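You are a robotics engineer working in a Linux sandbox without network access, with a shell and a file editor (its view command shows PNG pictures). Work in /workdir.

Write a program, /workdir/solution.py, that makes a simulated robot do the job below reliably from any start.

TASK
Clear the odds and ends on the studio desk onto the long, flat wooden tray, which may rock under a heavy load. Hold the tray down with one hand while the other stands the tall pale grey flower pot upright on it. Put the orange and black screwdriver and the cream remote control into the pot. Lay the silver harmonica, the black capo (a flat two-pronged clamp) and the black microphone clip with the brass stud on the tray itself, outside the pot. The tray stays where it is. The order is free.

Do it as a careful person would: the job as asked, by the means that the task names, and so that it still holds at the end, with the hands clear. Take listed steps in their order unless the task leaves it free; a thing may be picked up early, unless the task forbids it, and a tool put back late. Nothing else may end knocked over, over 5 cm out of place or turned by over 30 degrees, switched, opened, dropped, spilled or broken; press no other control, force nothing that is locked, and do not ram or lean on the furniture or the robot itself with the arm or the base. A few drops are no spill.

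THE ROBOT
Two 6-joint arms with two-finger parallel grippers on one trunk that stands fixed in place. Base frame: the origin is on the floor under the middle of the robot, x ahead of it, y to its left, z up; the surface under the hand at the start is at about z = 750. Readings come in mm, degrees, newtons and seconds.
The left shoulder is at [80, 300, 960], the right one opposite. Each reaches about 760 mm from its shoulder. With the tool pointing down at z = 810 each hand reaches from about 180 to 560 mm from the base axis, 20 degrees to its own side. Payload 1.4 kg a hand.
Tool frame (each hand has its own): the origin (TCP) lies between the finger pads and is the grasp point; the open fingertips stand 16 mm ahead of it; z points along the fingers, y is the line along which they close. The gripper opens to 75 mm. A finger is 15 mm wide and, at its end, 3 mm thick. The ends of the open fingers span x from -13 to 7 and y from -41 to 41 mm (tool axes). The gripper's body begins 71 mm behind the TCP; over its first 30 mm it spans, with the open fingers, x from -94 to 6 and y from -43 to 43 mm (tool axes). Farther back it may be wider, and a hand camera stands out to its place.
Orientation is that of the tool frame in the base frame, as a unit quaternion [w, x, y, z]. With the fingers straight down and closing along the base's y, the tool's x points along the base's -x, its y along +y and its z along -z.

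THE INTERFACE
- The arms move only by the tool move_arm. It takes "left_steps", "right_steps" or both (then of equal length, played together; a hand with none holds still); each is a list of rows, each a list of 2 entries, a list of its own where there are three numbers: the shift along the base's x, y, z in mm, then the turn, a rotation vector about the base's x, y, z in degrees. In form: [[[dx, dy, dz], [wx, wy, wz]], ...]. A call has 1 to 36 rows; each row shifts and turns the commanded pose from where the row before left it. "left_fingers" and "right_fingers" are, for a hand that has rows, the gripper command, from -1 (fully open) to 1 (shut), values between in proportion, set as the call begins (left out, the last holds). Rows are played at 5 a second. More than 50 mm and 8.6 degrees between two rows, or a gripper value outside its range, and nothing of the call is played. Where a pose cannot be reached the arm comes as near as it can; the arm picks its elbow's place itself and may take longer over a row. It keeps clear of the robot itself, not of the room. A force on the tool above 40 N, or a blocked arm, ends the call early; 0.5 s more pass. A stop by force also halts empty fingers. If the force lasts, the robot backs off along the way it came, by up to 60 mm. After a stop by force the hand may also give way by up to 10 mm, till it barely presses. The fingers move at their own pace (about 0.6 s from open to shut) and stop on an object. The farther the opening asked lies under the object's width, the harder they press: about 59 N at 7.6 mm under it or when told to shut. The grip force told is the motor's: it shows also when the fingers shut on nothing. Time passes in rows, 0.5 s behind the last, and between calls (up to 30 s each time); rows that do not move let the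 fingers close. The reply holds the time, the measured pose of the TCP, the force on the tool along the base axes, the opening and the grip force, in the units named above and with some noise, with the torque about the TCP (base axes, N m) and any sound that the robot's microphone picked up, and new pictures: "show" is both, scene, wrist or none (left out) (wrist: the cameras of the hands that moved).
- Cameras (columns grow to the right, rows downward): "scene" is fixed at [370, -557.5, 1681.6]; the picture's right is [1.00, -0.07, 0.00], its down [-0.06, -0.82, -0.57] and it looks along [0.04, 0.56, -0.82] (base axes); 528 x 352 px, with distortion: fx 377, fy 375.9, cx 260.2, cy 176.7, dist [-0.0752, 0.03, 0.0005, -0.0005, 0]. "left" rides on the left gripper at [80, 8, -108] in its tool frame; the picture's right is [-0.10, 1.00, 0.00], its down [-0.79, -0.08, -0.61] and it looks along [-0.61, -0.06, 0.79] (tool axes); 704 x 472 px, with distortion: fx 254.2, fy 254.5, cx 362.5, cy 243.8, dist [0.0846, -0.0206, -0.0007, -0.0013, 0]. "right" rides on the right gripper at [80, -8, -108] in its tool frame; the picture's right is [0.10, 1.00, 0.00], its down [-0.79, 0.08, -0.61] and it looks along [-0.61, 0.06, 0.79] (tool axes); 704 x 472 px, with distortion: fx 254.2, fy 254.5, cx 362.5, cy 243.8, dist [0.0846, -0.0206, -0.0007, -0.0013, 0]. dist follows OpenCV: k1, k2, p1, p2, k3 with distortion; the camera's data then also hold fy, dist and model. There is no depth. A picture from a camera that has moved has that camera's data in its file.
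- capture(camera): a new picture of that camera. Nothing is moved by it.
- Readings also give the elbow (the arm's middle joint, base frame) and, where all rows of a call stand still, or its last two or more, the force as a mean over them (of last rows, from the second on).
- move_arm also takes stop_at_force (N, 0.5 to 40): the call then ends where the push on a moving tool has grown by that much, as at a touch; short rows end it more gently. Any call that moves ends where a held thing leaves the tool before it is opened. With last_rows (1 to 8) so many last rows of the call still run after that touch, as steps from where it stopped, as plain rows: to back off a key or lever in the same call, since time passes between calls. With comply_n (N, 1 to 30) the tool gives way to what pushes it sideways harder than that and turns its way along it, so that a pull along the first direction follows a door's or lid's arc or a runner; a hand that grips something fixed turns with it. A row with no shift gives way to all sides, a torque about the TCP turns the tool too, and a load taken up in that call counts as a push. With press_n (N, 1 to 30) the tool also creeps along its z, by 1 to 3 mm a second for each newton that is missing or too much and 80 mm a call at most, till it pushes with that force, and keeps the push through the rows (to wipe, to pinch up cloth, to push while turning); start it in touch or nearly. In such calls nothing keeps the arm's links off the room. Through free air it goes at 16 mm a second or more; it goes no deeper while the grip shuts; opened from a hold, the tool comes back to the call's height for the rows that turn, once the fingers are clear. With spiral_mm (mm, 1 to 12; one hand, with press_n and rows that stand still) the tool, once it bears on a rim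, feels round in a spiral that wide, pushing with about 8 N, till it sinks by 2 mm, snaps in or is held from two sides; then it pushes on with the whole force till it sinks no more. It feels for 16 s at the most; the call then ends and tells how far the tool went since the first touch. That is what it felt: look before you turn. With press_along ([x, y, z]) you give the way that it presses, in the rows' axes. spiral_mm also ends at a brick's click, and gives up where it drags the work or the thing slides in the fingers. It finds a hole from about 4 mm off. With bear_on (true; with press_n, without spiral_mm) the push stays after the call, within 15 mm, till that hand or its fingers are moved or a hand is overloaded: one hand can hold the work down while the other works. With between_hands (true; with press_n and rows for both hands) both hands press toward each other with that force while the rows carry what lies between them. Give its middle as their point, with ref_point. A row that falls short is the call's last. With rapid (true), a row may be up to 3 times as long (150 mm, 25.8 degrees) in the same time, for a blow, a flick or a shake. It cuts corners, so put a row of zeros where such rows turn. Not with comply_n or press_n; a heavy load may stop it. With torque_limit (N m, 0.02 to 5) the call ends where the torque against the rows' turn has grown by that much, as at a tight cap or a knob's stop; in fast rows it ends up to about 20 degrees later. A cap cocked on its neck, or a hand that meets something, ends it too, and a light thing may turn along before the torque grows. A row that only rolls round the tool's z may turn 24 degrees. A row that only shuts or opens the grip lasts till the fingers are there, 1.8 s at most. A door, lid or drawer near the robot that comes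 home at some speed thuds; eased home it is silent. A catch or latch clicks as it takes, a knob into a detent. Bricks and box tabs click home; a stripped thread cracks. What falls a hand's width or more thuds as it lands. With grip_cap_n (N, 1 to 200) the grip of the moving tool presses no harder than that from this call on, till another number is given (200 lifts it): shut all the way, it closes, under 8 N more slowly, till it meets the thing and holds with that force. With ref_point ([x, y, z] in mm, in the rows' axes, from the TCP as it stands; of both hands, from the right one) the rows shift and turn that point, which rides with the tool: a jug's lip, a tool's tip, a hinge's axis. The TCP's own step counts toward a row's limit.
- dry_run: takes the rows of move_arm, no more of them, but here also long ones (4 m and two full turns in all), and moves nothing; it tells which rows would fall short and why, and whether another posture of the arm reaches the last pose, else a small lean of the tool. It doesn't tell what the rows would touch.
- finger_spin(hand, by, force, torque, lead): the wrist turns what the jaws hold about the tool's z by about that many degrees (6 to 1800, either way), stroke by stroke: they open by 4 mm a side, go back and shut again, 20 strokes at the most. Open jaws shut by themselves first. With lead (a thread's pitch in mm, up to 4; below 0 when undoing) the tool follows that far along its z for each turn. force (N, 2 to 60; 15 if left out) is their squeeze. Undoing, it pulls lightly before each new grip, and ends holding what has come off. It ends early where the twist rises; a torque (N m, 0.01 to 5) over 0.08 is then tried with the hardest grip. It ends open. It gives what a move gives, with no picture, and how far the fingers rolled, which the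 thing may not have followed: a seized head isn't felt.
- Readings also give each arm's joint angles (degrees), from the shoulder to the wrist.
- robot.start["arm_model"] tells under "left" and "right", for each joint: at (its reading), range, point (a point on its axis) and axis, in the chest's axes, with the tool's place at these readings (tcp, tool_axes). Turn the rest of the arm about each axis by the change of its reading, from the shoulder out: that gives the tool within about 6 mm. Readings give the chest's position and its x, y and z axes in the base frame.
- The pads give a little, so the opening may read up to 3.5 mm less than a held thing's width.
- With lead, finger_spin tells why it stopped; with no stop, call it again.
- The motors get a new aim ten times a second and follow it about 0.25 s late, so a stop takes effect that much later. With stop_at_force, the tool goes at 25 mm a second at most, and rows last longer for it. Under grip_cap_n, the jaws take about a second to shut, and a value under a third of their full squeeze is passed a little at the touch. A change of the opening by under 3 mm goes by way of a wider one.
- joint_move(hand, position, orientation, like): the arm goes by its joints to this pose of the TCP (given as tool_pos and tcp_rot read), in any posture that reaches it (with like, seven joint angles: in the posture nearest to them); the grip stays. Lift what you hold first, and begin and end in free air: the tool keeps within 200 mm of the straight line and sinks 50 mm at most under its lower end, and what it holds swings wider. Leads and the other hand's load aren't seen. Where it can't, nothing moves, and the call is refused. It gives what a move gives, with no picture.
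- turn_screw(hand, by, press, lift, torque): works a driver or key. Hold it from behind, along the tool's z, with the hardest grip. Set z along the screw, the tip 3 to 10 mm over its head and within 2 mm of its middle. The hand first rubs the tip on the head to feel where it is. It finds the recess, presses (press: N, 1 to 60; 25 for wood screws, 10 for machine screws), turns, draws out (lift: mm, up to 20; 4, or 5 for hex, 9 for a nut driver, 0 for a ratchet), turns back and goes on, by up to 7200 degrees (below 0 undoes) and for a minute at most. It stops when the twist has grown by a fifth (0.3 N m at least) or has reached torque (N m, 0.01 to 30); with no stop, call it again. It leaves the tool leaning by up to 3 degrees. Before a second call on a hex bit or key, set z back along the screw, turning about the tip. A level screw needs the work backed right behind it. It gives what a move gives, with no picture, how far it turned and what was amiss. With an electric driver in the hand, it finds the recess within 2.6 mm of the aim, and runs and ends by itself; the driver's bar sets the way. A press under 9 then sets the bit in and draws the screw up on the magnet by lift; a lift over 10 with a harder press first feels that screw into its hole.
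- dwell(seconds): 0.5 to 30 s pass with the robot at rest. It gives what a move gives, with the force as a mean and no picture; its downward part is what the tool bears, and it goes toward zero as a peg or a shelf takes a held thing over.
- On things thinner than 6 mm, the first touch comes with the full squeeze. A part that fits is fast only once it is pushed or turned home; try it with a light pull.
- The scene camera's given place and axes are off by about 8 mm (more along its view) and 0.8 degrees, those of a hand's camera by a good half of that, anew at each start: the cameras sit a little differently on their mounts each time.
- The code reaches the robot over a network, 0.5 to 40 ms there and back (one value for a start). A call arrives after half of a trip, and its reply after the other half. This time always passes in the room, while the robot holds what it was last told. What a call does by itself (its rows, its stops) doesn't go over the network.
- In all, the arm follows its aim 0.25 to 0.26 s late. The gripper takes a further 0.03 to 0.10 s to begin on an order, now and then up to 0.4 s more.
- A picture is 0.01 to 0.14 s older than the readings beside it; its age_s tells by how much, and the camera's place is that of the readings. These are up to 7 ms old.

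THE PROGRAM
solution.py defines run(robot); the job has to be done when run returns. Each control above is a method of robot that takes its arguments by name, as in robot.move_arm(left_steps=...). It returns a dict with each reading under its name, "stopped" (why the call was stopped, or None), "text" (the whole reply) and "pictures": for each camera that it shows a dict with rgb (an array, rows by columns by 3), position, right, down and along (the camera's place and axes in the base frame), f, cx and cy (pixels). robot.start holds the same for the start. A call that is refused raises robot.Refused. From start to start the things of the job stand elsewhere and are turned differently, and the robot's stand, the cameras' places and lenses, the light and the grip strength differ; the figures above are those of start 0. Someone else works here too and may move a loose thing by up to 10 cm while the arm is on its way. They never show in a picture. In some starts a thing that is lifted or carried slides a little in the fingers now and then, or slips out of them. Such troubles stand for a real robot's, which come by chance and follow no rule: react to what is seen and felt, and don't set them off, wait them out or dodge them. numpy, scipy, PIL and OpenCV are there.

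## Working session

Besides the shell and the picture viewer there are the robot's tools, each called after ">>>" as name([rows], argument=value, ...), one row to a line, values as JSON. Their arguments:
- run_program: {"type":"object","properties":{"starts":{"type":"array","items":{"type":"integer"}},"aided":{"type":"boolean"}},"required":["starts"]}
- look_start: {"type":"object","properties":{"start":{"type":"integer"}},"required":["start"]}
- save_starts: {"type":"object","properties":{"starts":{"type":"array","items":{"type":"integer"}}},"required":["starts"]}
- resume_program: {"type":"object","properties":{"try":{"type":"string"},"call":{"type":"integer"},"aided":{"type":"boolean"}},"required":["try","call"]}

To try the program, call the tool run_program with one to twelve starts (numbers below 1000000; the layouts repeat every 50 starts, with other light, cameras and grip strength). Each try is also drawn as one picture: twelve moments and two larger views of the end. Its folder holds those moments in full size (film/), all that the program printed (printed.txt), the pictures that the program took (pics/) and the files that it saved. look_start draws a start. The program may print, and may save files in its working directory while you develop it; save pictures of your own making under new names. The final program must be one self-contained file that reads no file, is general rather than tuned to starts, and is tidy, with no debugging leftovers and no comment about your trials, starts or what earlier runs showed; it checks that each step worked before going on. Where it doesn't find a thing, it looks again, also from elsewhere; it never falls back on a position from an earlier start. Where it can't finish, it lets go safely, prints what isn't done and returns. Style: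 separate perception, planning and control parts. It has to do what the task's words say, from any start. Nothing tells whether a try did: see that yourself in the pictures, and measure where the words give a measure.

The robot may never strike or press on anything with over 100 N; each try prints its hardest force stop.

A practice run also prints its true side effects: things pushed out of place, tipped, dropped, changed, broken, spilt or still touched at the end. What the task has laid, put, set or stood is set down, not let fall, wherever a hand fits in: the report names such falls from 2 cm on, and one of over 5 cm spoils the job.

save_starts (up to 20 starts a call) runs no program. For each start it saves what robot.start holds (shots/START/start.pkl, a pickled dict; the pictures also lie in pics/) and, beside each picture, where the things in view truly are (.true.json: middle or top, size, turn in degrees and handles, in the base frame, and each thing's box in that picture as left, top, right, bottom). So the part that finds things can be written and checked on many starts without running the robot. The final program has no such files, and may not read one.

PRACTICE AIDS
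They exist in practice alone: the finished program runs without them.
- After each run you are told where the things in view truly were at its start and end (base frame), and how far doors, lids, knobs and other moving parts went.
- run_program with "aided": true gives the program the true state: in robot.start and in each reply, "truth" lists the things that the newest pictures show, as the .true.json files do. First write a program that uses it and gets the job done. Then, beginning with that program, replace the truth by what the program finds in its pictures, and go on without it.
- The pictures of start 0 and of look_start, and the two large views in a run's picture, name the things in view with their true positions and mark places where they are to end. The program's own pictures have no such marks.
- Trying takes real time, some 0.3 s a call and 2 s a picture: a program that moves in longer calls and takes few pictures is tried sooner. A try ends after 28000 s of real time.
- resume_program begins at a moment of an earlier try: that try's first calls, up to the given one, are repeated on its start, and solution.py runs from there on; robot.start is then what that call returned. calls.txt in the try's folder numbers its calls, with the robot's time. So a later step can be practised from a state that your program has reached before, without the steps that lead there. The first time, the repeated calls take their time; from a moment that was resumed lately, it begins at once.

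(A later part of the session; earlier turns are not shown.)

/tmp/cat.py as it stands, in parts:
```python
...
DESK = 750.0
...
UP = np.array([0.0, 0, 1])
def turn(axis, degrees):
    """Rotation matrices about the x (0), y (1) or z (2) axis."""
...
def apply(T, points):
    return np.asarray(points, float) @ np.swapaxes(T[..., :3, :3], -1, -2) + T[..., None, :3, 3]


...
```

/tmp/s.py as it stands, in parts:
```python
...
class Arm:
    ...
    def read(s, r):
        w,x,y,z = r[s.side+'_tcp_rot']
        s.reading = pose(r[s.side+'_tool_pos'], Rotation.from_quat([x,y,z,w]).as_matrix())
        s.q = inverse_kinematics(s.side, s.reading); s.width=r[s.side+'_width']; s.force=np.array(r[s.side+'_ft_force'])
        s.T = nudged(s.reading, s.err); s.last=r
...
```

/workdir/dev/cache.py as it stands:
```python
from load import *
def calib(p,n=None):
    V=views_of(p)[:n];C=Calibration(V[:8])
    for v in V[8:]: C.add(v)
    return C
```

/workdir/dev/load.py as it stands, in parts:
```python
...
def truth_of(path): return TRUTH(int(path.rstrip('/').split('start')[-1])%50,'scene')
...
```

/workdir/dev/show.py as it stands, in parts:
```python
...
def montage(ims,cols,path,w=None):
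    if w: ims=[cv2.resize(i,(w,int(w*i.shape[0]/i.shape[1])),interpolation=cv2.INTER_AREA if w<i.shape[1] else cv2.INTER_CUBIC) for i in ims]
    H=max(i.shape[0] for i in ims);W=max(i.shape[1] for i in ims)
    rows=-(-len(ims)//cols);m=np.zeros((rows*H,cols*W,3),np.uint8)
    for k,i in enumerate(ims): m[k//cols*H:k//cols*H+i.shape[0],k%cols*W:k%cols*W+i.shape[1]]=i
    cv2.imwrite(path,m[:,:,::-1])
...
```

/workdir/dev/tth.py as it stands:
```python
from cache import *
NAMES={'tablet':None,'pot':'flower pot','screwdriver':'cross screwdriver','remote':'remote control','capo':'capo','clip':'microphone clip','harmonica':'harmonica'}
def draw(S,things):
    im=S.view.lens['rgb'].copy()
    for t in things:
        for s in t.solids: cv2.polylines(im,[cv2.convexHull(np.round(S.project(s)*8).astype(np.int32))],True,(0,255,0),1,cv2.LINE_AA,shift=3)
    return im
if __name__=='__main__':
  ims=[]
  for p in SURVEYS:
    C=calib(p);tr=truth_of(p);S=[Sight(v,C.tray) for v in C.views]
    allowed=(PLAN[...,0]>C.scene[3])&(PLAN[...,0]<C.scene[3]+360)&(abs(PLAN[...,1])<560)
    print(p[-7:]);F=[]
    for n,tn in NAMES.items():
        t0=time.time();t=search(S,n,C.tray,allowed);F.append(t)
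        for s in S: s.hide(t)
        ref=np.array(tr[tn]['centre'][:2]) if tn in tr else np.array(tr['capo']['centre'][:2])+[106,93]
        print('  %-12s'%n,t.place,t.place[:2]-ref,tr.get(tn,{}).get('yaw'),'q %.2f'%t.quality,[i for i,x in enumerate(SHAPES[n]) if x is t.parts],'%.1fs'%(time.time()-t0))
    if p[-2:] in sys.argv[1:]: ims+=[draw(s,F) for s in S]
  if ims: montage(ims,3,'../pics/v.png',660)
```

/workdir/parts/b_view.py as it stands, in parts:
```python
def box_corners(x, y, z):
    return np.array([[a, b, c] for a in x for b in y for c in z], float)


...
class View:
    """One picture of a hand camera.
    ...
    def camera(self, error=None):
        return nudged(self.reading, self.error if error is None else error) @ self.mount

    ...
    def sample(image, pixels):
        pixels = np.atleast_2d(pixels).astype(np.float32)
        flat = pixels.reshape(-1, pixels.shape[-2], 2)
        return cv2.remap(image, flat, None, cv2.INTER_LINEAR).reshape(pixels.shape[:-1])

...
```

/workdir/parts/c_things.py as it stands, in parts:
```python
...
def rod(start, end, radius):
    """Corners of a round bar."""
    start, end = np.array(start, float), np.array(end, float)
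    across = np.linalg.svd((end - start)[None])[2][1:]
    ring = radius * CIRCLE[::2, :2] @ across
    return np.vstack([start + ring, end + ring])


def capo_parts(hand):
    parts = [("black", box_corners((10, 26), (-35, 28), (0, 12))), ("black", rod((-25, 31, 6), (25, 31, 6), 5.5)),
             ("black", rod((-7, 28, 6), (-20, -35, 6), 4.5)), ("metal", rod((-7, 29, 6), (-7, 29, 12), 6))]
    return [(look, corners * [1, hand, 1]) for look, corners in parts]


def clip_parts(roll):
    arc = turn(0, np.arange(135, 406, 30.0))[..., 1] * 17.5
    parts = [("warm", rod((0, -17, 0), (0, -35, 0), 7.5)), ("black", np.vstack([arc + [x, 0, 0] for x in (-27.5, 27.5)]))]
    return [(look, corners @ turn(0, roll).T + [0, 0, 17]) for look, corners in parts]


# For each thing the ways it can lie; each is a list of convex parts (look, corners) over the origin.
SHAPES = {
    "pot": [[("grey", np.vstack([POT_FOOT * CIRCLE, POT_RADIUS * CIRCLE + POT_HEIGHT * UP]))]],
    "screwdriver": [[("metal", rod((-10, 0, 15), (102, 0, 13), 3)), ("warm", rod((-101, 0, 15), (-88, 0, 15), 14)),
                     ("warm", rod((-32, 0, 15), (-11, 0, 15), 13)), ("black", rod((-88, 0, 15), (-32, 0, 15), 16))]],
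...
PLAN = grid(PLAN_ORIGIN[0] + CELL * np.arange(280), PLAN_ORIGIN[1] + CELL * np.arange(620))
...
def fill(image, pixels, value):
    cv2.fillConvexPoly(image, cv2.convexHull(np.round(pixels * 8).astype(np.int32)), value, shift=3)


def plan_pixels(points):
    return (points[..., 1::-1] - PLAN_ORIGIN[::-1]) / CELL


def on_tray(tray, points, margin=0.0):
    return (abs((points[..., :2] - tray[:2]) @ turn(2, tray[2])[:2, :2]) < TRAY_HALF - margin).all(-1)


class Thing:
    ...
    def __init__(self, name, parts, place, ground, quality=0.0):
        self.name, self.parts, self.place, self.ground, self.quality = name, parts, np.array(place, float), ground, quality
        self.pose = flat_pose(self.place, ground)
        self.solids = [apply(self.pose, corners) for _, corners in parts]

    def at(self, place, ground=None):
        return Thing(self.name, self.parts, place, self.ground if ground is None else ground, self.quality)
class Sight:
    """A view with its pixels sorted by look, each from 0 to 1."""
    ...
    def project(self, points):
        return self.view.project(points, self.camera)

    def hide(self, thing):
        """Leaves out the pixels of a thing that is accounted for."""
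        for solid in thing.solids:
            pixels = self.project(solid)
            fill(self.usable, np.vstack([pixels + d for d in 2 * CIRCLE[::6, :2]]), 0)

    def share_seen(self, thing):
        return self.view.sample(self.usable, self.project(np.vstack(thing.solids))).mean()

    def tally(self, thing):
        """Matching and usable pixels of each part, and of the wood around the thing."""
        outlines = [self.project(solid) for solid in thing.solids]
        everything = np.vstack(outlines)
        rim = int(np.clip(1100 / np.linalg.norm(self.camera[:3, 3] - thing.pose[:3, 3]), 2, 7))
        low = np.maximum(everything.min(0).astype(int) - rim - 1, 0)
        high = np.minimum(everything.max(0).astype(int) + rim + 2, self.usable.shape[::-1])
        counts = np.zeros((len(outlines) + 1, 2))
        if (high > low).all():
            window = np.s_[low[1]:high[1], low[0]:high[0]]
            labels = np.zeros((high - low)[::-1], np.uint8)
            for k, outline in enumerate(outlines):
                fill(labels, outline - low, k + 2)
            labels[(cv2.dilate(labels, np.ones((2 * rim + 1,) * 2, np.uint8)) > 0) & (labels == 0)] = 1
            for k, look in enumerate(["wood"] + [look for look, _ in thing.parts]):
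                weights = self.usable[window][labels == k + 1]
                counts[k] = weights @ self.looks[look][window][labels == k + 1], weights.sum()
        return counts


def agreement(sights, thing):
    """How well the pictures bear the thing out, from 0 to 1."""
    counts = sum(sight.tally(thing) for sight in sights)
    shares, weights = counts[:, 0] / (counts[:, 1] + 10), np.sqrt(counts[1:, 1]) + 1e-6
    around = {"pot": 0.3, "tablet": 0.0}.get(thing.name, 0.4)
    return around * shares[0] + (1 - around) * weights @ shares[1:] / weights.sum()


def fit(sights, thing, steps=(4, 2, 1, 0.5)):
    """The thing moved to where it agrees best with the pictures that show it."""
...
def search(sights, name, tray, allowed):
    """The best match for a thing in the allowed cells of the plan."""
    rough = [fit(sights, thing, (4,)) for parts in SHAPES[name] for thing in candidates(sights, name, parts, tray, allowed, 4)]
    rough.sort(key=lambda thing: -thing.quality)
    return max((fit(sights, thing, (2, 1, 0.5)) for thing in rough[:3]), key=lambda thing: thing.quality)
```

View /workdir/pics/v.png

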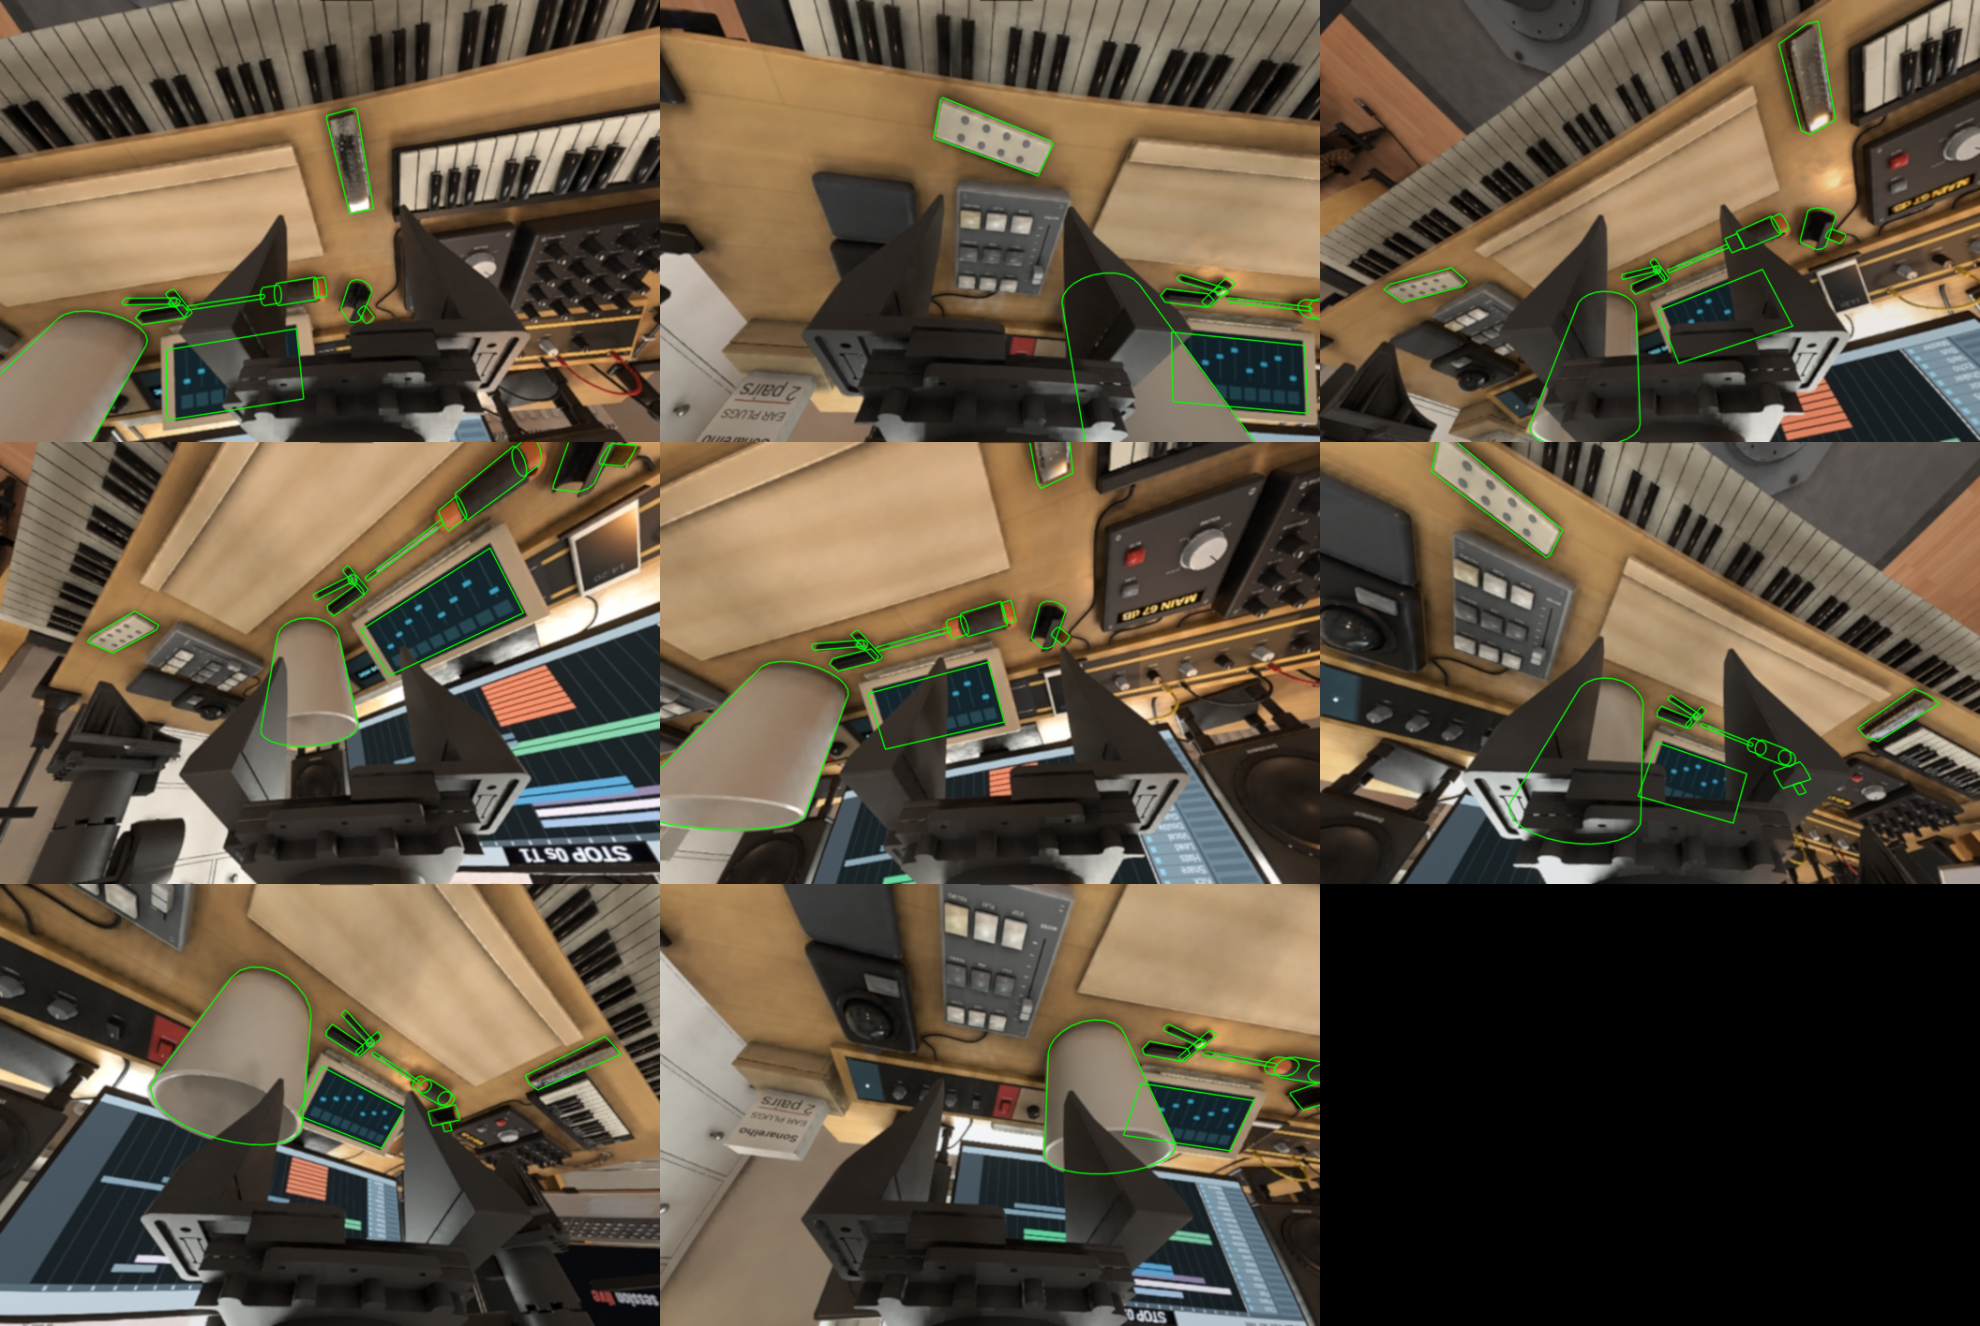

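```bash
cd /workdir; python3 - <<'E'
s=open('parts/c_things.py').read()
s=s.replace("""    return around * shares[0] + (1 - around) * weights @ shares[1:] / weights.sum()""","""    return np.exp(np.r_[around, (1 - around) * weights / weights.sum()] @ np.log(0.03 + 0.97 * shares))""")
open('parts/c_things.py','w').write(s)
E
cd dev; python3 tth.py | grep -v "tablet\|remote"; cat > tclose.py <<'E'
from tth import *
out=[]
for p in['/workdir/runs/005_start9','/workdir/runs/004_start5']:
    C=calib(p,34);tr=truth_of(p);S=[Sight(v,C.tray) for v in C.views]
    for n in sys.argv[1:]:
        c=np.array(tr[NAMES[n]]['centre']);allowed=np.linalg.norm(PLAN[...,:2]-c[:2],axis=-1)<30
        t=search(S[:8],n,C.tray,allowed);k=0
        for s in sorted(S,key=lambda s:np.linalg.norm(s.camera[:3,3]-c)):
            if s.share_seen(t)>.8 and k<5:
                k+=1;u=fit([s],t);d=np.linalg.norm(s.camera[:3,3]-c);px=s.project(c[None])[0];r=int(254*(70 if n in('clip','capo') else 110)/d)
                im=(255*(cv2.resize(cv2.getRectSubPix(s.view.lens['rgb'],(2*r,2*r),tuple(map(float,px))),(330,330),interpolation=cv2.INTER_CUBIC)/255.)**.6).astype(np.uint8)
                for so in u.solids: cv2.polylines(im,[cv2.convexHull(np.round(((s.project(so)-px+r)*165/r)*8).astype(np.int32))],True,(0,255,0),1,cv2.LINE_AA,shift=3)
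                cn=s.tally(u);print(n,int(d),u.place-t.place,'%.2f'%u.quality,(100*cn[:,0]/(cn[:,1]+1)).astype(int));out.append(im)
montage(out,5,'../pics/v.png')
E
python3 tclose.py clip capo
```

```text
start23
  pot          [ 619.5 -119.     0. ] [-0.5  1. ] -90.0 q 0.79 [0] 0.9s
  screwdriver  [577.4 150.5 269.1] [-2.6  0.5] -90.0 q 0.76 [0] 1.8s
  capo         [571.5   1.5  -0.8] [-2.5 -0.5] -90.0 q 0.84 [0] 2.8s
  clip         [ 458.2 -456.7  273.8] [ -41.8 -758.7] -90.0 q 0.75 [1] 2.4s
  harmonica    [394.5 316.9  14.6] [1.5 1.9] 13.0 q 0.79 [0] 0.9s
start36
  pot          [ 670.5 -219.     0. ] [0.5 1. ] -90.0 q 0.69 [0] 0.8s
  screwdriver  [634.   45.9 271.2] [ 4.  -4.1] -90.0 q 0.67 [0] 1.9s
  capo         [631.  -99.5   0. ] [ 7.  -1.5] -90.0 q 0.75 [0] 2.9s
  clip         [ 506.7 -519.2  270.5] [-133.3 -731.2] 169.0 q 0.66 [1] 2.3s
  harmonica    [441.  217.4  92. ] [ 6.  -1.6] -90.0 q 0.79 [0] 0.8s
start39
  pot          [ 668.5 -120.5    0. ] [-1.5 -0.5] -90.0 q 0.81 [0] 1.1s
  screwdriver  [627.1 219.6  93.3] [-0.9  4.6] 94.0 q 0.68 [0] 2.3s
  capo         [624.5  -0.5  -1.6] [ 0.5 -2.5] -90.0 q 0.86 [0] 3.2s
  clip         [517.9 292.1  -5.9] [-2.1  8.1] -93.0 q 0.77 [0] 2.8s
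  harmonica    [438.  320.   88.1] [3. 1.] -90.0 q 0.79 [0] 1.0s
_start4
  pot          [ 672.5 -118.5    0. ] [2.5 1.5] -90.0 q 0.75 [0] 1.0s
  screwdriver  [635.  150.9 269.1] [5.  0.9] -90.0 q 0.67 [0] 2.4s
  capo         [630.   1.   0.] [ 6. -1.] -90.0 q 0.79 [0] 3.3s
  clip         [550.  312.5   0. ] [ 0.  10.5] -90.0 q 0.67 [0] 2.8s
  harmonica    [454.  293.   -1.3] [6. 0.] 178.0 q 0.83 [0] 0.9s
start44
  pot          [ 617. -119.    0.] [-3.  1.] -90.0 q 0.78 [0] 1.2s
  screwdriver  [575.5 149.5 269.5] [-4.5 -0.5] -90.0 q 0.78 [0] 2.6s
  capo         [570.    1.   -1.6] [-4. -1.] -90.0 q 0.84 [0] 3.3s
  clip         [612.6 290.1 158.2] [-9.4 -2.9] 65.0 q 0.76 [1] 3.1s
  harmonica    [406.2 314.9   3.3] [-1.8  1.9] 3.0 q 0.85 [0] 1.0s
_start9
  pot          [ 567.5 -171.     0. ] [-2.5 -1. ] -90.0 q 0.78 [0] 1.2s
  screwdriver  [528.  146.   89.1] [-0.  2.] 89.0 q 0.79 [0] 2.5s
  capo         [523.  -49.   -0.8] [-1. -1.] -90.0 q 0.83 [0] 3.1s
  clip         [449. 261.  -1.] [-1.  9.] -90.0 q 0.80 [0] 3.1s
  harmonica    [335.  264.5  91.4] [ 0.  -4.5] -90.0 q 0.83 [0] 1.0s
clip 164 [ 1.  -1.5  1. ] 0.84 [88 53 90]
clip 173 [-0.5  1.   0. ] 0.85 [84 70 91]
clip 173 [0.5 1.  0. ] 0.85 [78 85 91]
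clip 210 [-8.5 -1.4  2. ] 0.75 [84 44 77]
clip 277 [-2.5 -0.5  1. ] 0.81 [94 57 79]
capo 179 [-1.9  2.1  4.7] 0.78 [63 96 84 81 99]
capo 212 [ 1.9 -3.1  0.8] 0.85 [76 96 77 94 99]
capo 268 [ 3.9 -4.1 -0.8] 0.78 [58 93 87 94 98]
capo 362 [-0.9  4.   4.7] 0.81 [70 94 84 81 96]
capo 373 [0. 0. 0.] 0.83 [75 90 84 91 99]
clip 197 [ 4.  -0.6  0. ] 0.85 [90 67 88]
clip 197 [ 4.  -0.6  0. ] 0.82 [89 66 81]
clip 220 [ 5.  -0.6  1. ] 0.87 [81 91 89]
clip 290 [-1.  0.  0.] 0.79 [80 76 78]
clip 460 [ 4.4 -4.6 19.6] 0.65 [48 76 79]
capo 309 [0. 0. 0.] 0.83 [77 94 74 88 98]
capo 382 [-1.   3.5  0. ] 0.82 [70 92 81 97 99]
capo 382 [-1.   3.  -0.8] 0.80 [65 92 83 98 99]
capo 435 [-0.1 -4.5  2.4] 0.80 [87 86 70 73 73]
capo 448 [-0.5 -2.   0. ] 0.82 [87 85 73 78 98]
```

View /workdir/pics/v.png

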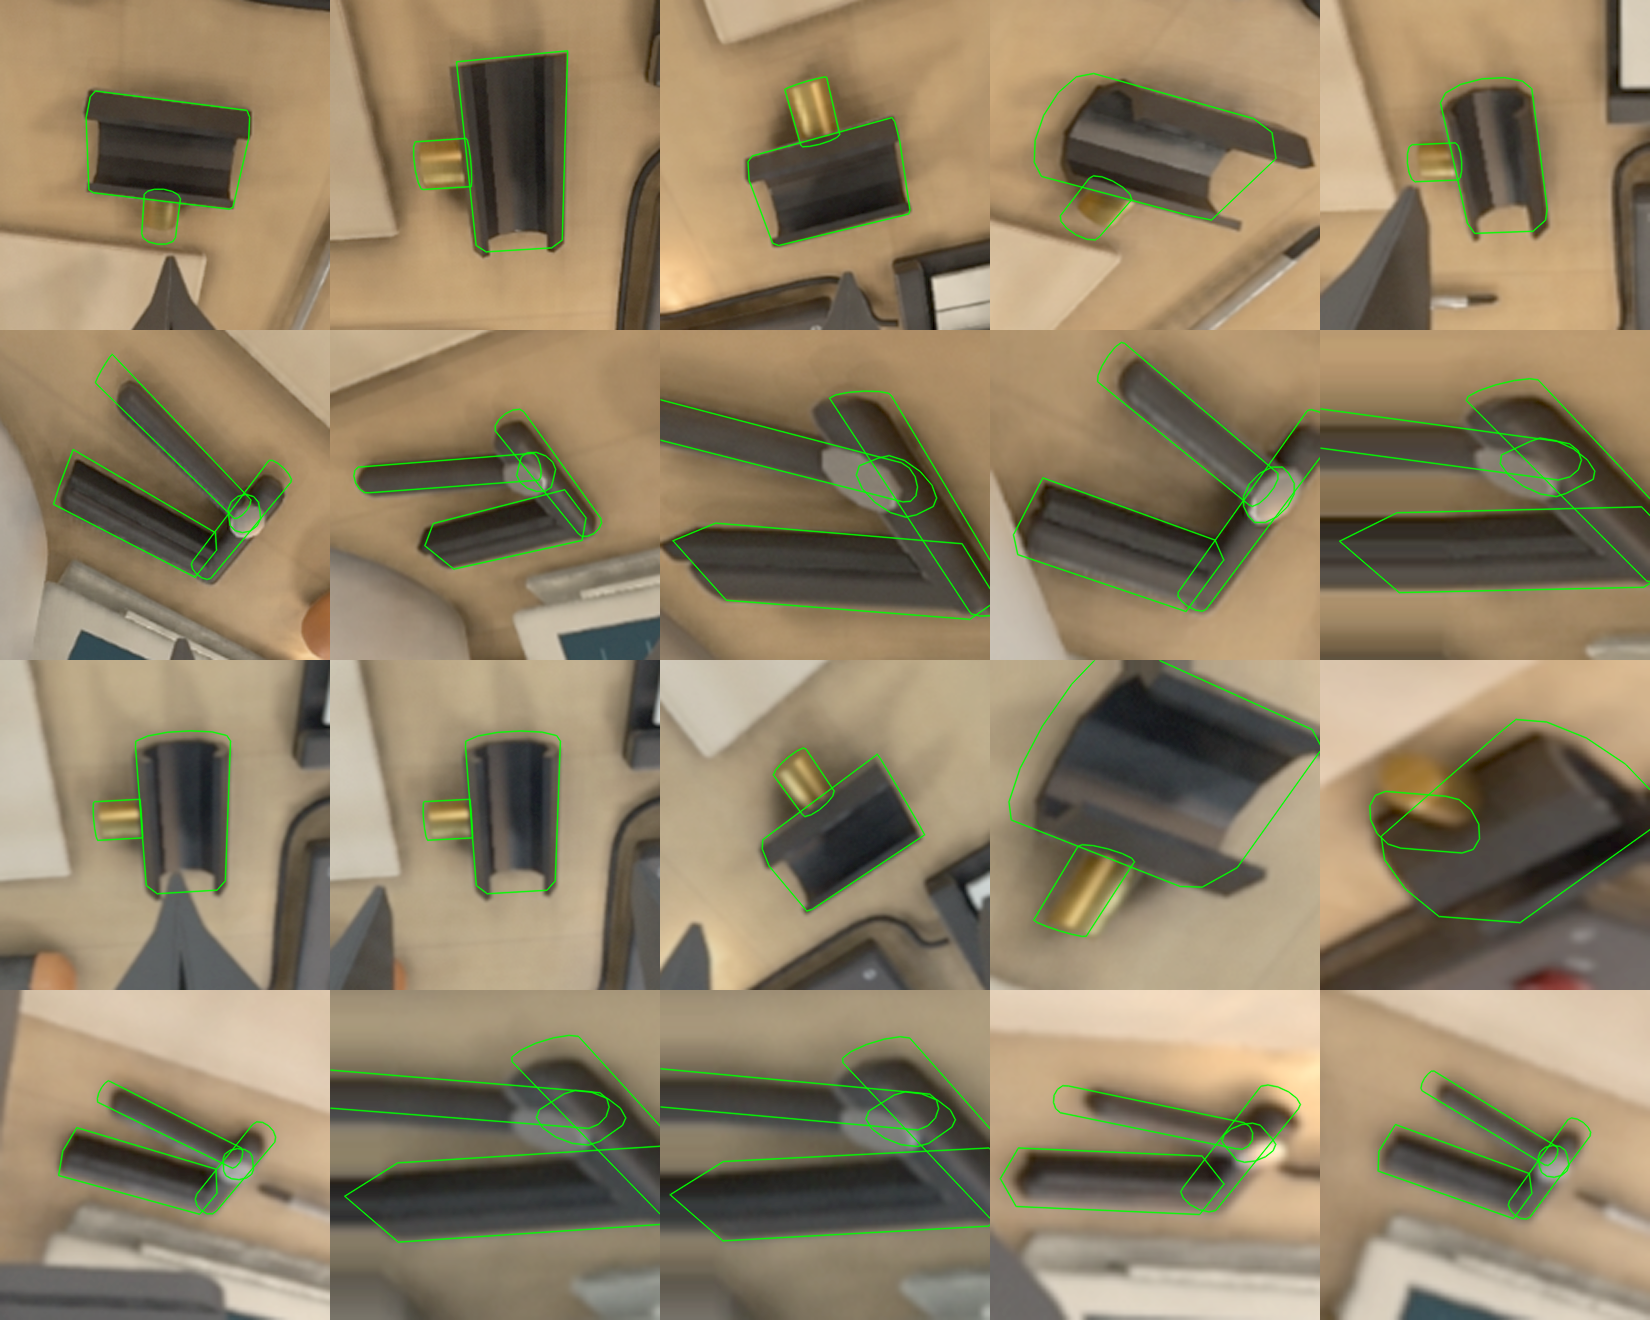

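```bash
cd /workdir; python3 - <<'E'
s=open('parts/c_things.py').read()
a=s.index('def capo_parts');b=s.index('# For each thing the ways')
s=s[:a]+'''def capo_parts(hand):
    parts = [("black", box_corners((10, 18), (-35, 27), (0, 12))), ("black", rod((21, -34, 6), (21, 31, 6), 5)),
             ("black", rod((-24, 31, 6), (24, 31, 6), 5)), ("black", rod((-7, 27, 6), (-19, -31, 6), 4.5)),
             ("metal", rod((-7, 27, 6), (-7, 27, 13), 6))]
    return [(look, corners * [1, hand, 1]) for look, corners in parts]


def clip_parts(roll):
    """A tube that is open on one side, with the stud on its wall."""
    arc = turn(0, np.linspace(130, 410, 11))[..., 1]
    walls = [np.vstack([radius * arc[k:k + 3] + [x, 0, 0] for radius in (14, 17.5) for x in (-27.5, 27.5)]) for k in range(0, 10, 2)]
    parts = [("black", wall) for wall in walls] + [("warm", rod((0, -17, 0), (0, -34, 0), 7.5))]
    return [(look, corners @ turn(0, roll).T + [0, 0, 17]) for look, corners in parts]


'''+s[b:]
s=s.replace('''        self.solids = [apply(self.pose, corners) for _, corners in parts]
''','''        self.solids = [apply(self.pose, corners) for _, corners in parts]
        self.looks = ["wood"] + sorted({look for look, _ in parts})
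''')
a=s.index('    def tally');b=s.index('def agreement')
s=s[:a]+'''    def tally(self, thing):
        """Matching and usable pixels of the wood around the thing and of each of its looks."""
        outlines = [self.project(solid) for solid in thing.solids]
        distances = np.linalg.norm([solid.mean(0) - self.camera[:3, 3] for solid in thing.solids], axis=1)
        rim = int(np.clip(1100 / distances[0], 2, 7))
        low = np.maximum(np.vstack(outlines).min(0).astype(int) - rim - 1, 0)
        high = np.minimum(np.vstack(outlines).max(0).astype(int) + rim + 2, self.usable.shape[::-1])
        counts = np.zeros((len(thing.looks), 2))
        if (high > low).all():
            window = np.s_[low[1]:high[1], low[0]:high[0]]
            labels = np.zeros((high - low)[::-1], np.uint8)
            for k in np.argsort(-distances):
                fill(labels, outlines[k] - low, 1 + thing.looks.index(thing.parts[k][0]))
            labels[(cv2.dilate(labels, np.ones((2 * rim + 1,) * 2, np.uint8)) > 0) & (labels == 0)] = 1
            for k, look in enumerate(thing.looks):
                weights = self.usable[window][labels == k + 1]
                counts[k] = weights @ self.looks[look][window][labels == k + 1], weights.sum()
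        return counts


'''+s[b:]
open('parts/c_things.py','w').write(s)
E
cat >> parts/c_things.py <<'E'


def clutter_heights(sights, tray):
    """The top of whatever else stands on the desk: a spot is free at a height if some picture shows wood through it."""
    heights, standing = np.full(PLAN.shape[:2], DESK), ~on_tray(tray, PLAN, -2)
    for level, top in ((3, 11), (12, 21), (22, 35)):
        wood = other = 0
        for sight in sights:
            pixels = sight.project(PLAN + (DESK + level) * UP)
            rays = sight.camera[:3, 3] - PLAN - DESK * UP
            usable = View.sample(sight.usable, pixels) * (np.linalg.norm(rays, axis=-1) < np.minimum(3 * rays[..., 2], 480))
            seen = View.sample(sight.looks["wood"], pixels)
            wood, other = np.maximum(wood, usable * seen), np.maximum(other, usable * (1 - seen))
        solid = ((wood < 0.7) & (other > 0.5)).astype(np.uint8)
        solid = cv2.morphologyEx(cv2.morphologyEx(solid, cv2.MORPH_OPEN, np.ones((3, 3), np.uint8)) | (solid & (wood < 0.3)),
                                 cv2.MORPH_CLOSE, np.ones((3, 3), np.uint8))
        standing &= solid > 0
        heights[standing] = DESK + top
    return heights
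E
cd dev; python3 tth.py | grep  "clip\|capo"; cat > tclut.py <<'E'
from tth import *
ims=[]
for p in SURVEYS:
    C=calib(p);S=[Sight(v,C.tray) for v in C.views];tr=truth_of(p);F={}
    for n,tn in NAMES.items():
        allowed=np.linalg.norm(PLAN[...,:2]-tr[tn]['centre'][:2],axis=-1)<40 if tn else PLAN[...,0]>0
        F[n]=t=search(S,n,C.tray,allowed)
        for s in S: s.hide(t)
    t0=time.time();H=clutter_heights(S,C.tray);print(time.time()-t0)
    im=np.dstack([np.clip((H-750)*7,0,255).astype(np.uint8)]*3).copy()
    for t in F.values():
        for so in t.solids: cv2.polylines(im,[cv2.convexHull(plan_pixels(so).astype(np.int32))],True,(0,255,0))
    ims.append(im[::-1,::-1]);pickle.dump((H,C.scene,{n:t.place for n,t in F.items()}),open('/tmp/H%s.pkl'%p.split('start')[-1],'wb'))
montage(ims,2,'../pics/v.png',930)
E
python3 tclut.py
```

```text
  capo         [572.    2.   -1.6] [-2.  0.] -90.0 q 0.84 [0] 3.6s
  clip         [497.3 310.7  -4. ] [-2.7  8.7] -90.0 q 0.74 [0] 3.2s
  capo         [ 633. -100.    0.] [ 9. -2.] -90.0 q 0.71 [0] 3.2s
  clip         [657.2 210.9 262.1] [17.2 -1.1] 169.0 q 0.63 [0] 3.4s
  capo         [625.   1.   0.] [ 1. -1.] -90.0 q 0.88 [0] 3.2s
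  clip         [520.3 291.8  -4. ] [0.3 7.8] -93.0 q 0.80 [0] 3.6s
  capo         [631.    2.   -0.8] [7. 0.] -90.0 q 0.78 [0] 3.1s
  clip         [552. 312.  -3.] [ 2. 10.] -90.0 q 0.67 [0] 3.7s
  capo         [570.5   1.5  -1.6] [-3.5 -0.5] -90.0 q 0.85 [0] 3.3s
  clip         [617.1 290.9 164.6] [-4.9 -2.1] 65.0 q 0.77 [1] 3.2s
  capo         [523. -49.   0.] [-1. -1.] -90.0 q 0.82 [0] 2.8s
  clip         [450. 261.  -2.] [0. 9.] -90.0 q 0.84 [0] 4.0s
0.8362233638763428
0.7407088279724121
0.8885414600372314
0.8043684959411621
0.966376543045044
0.871044397354126
```

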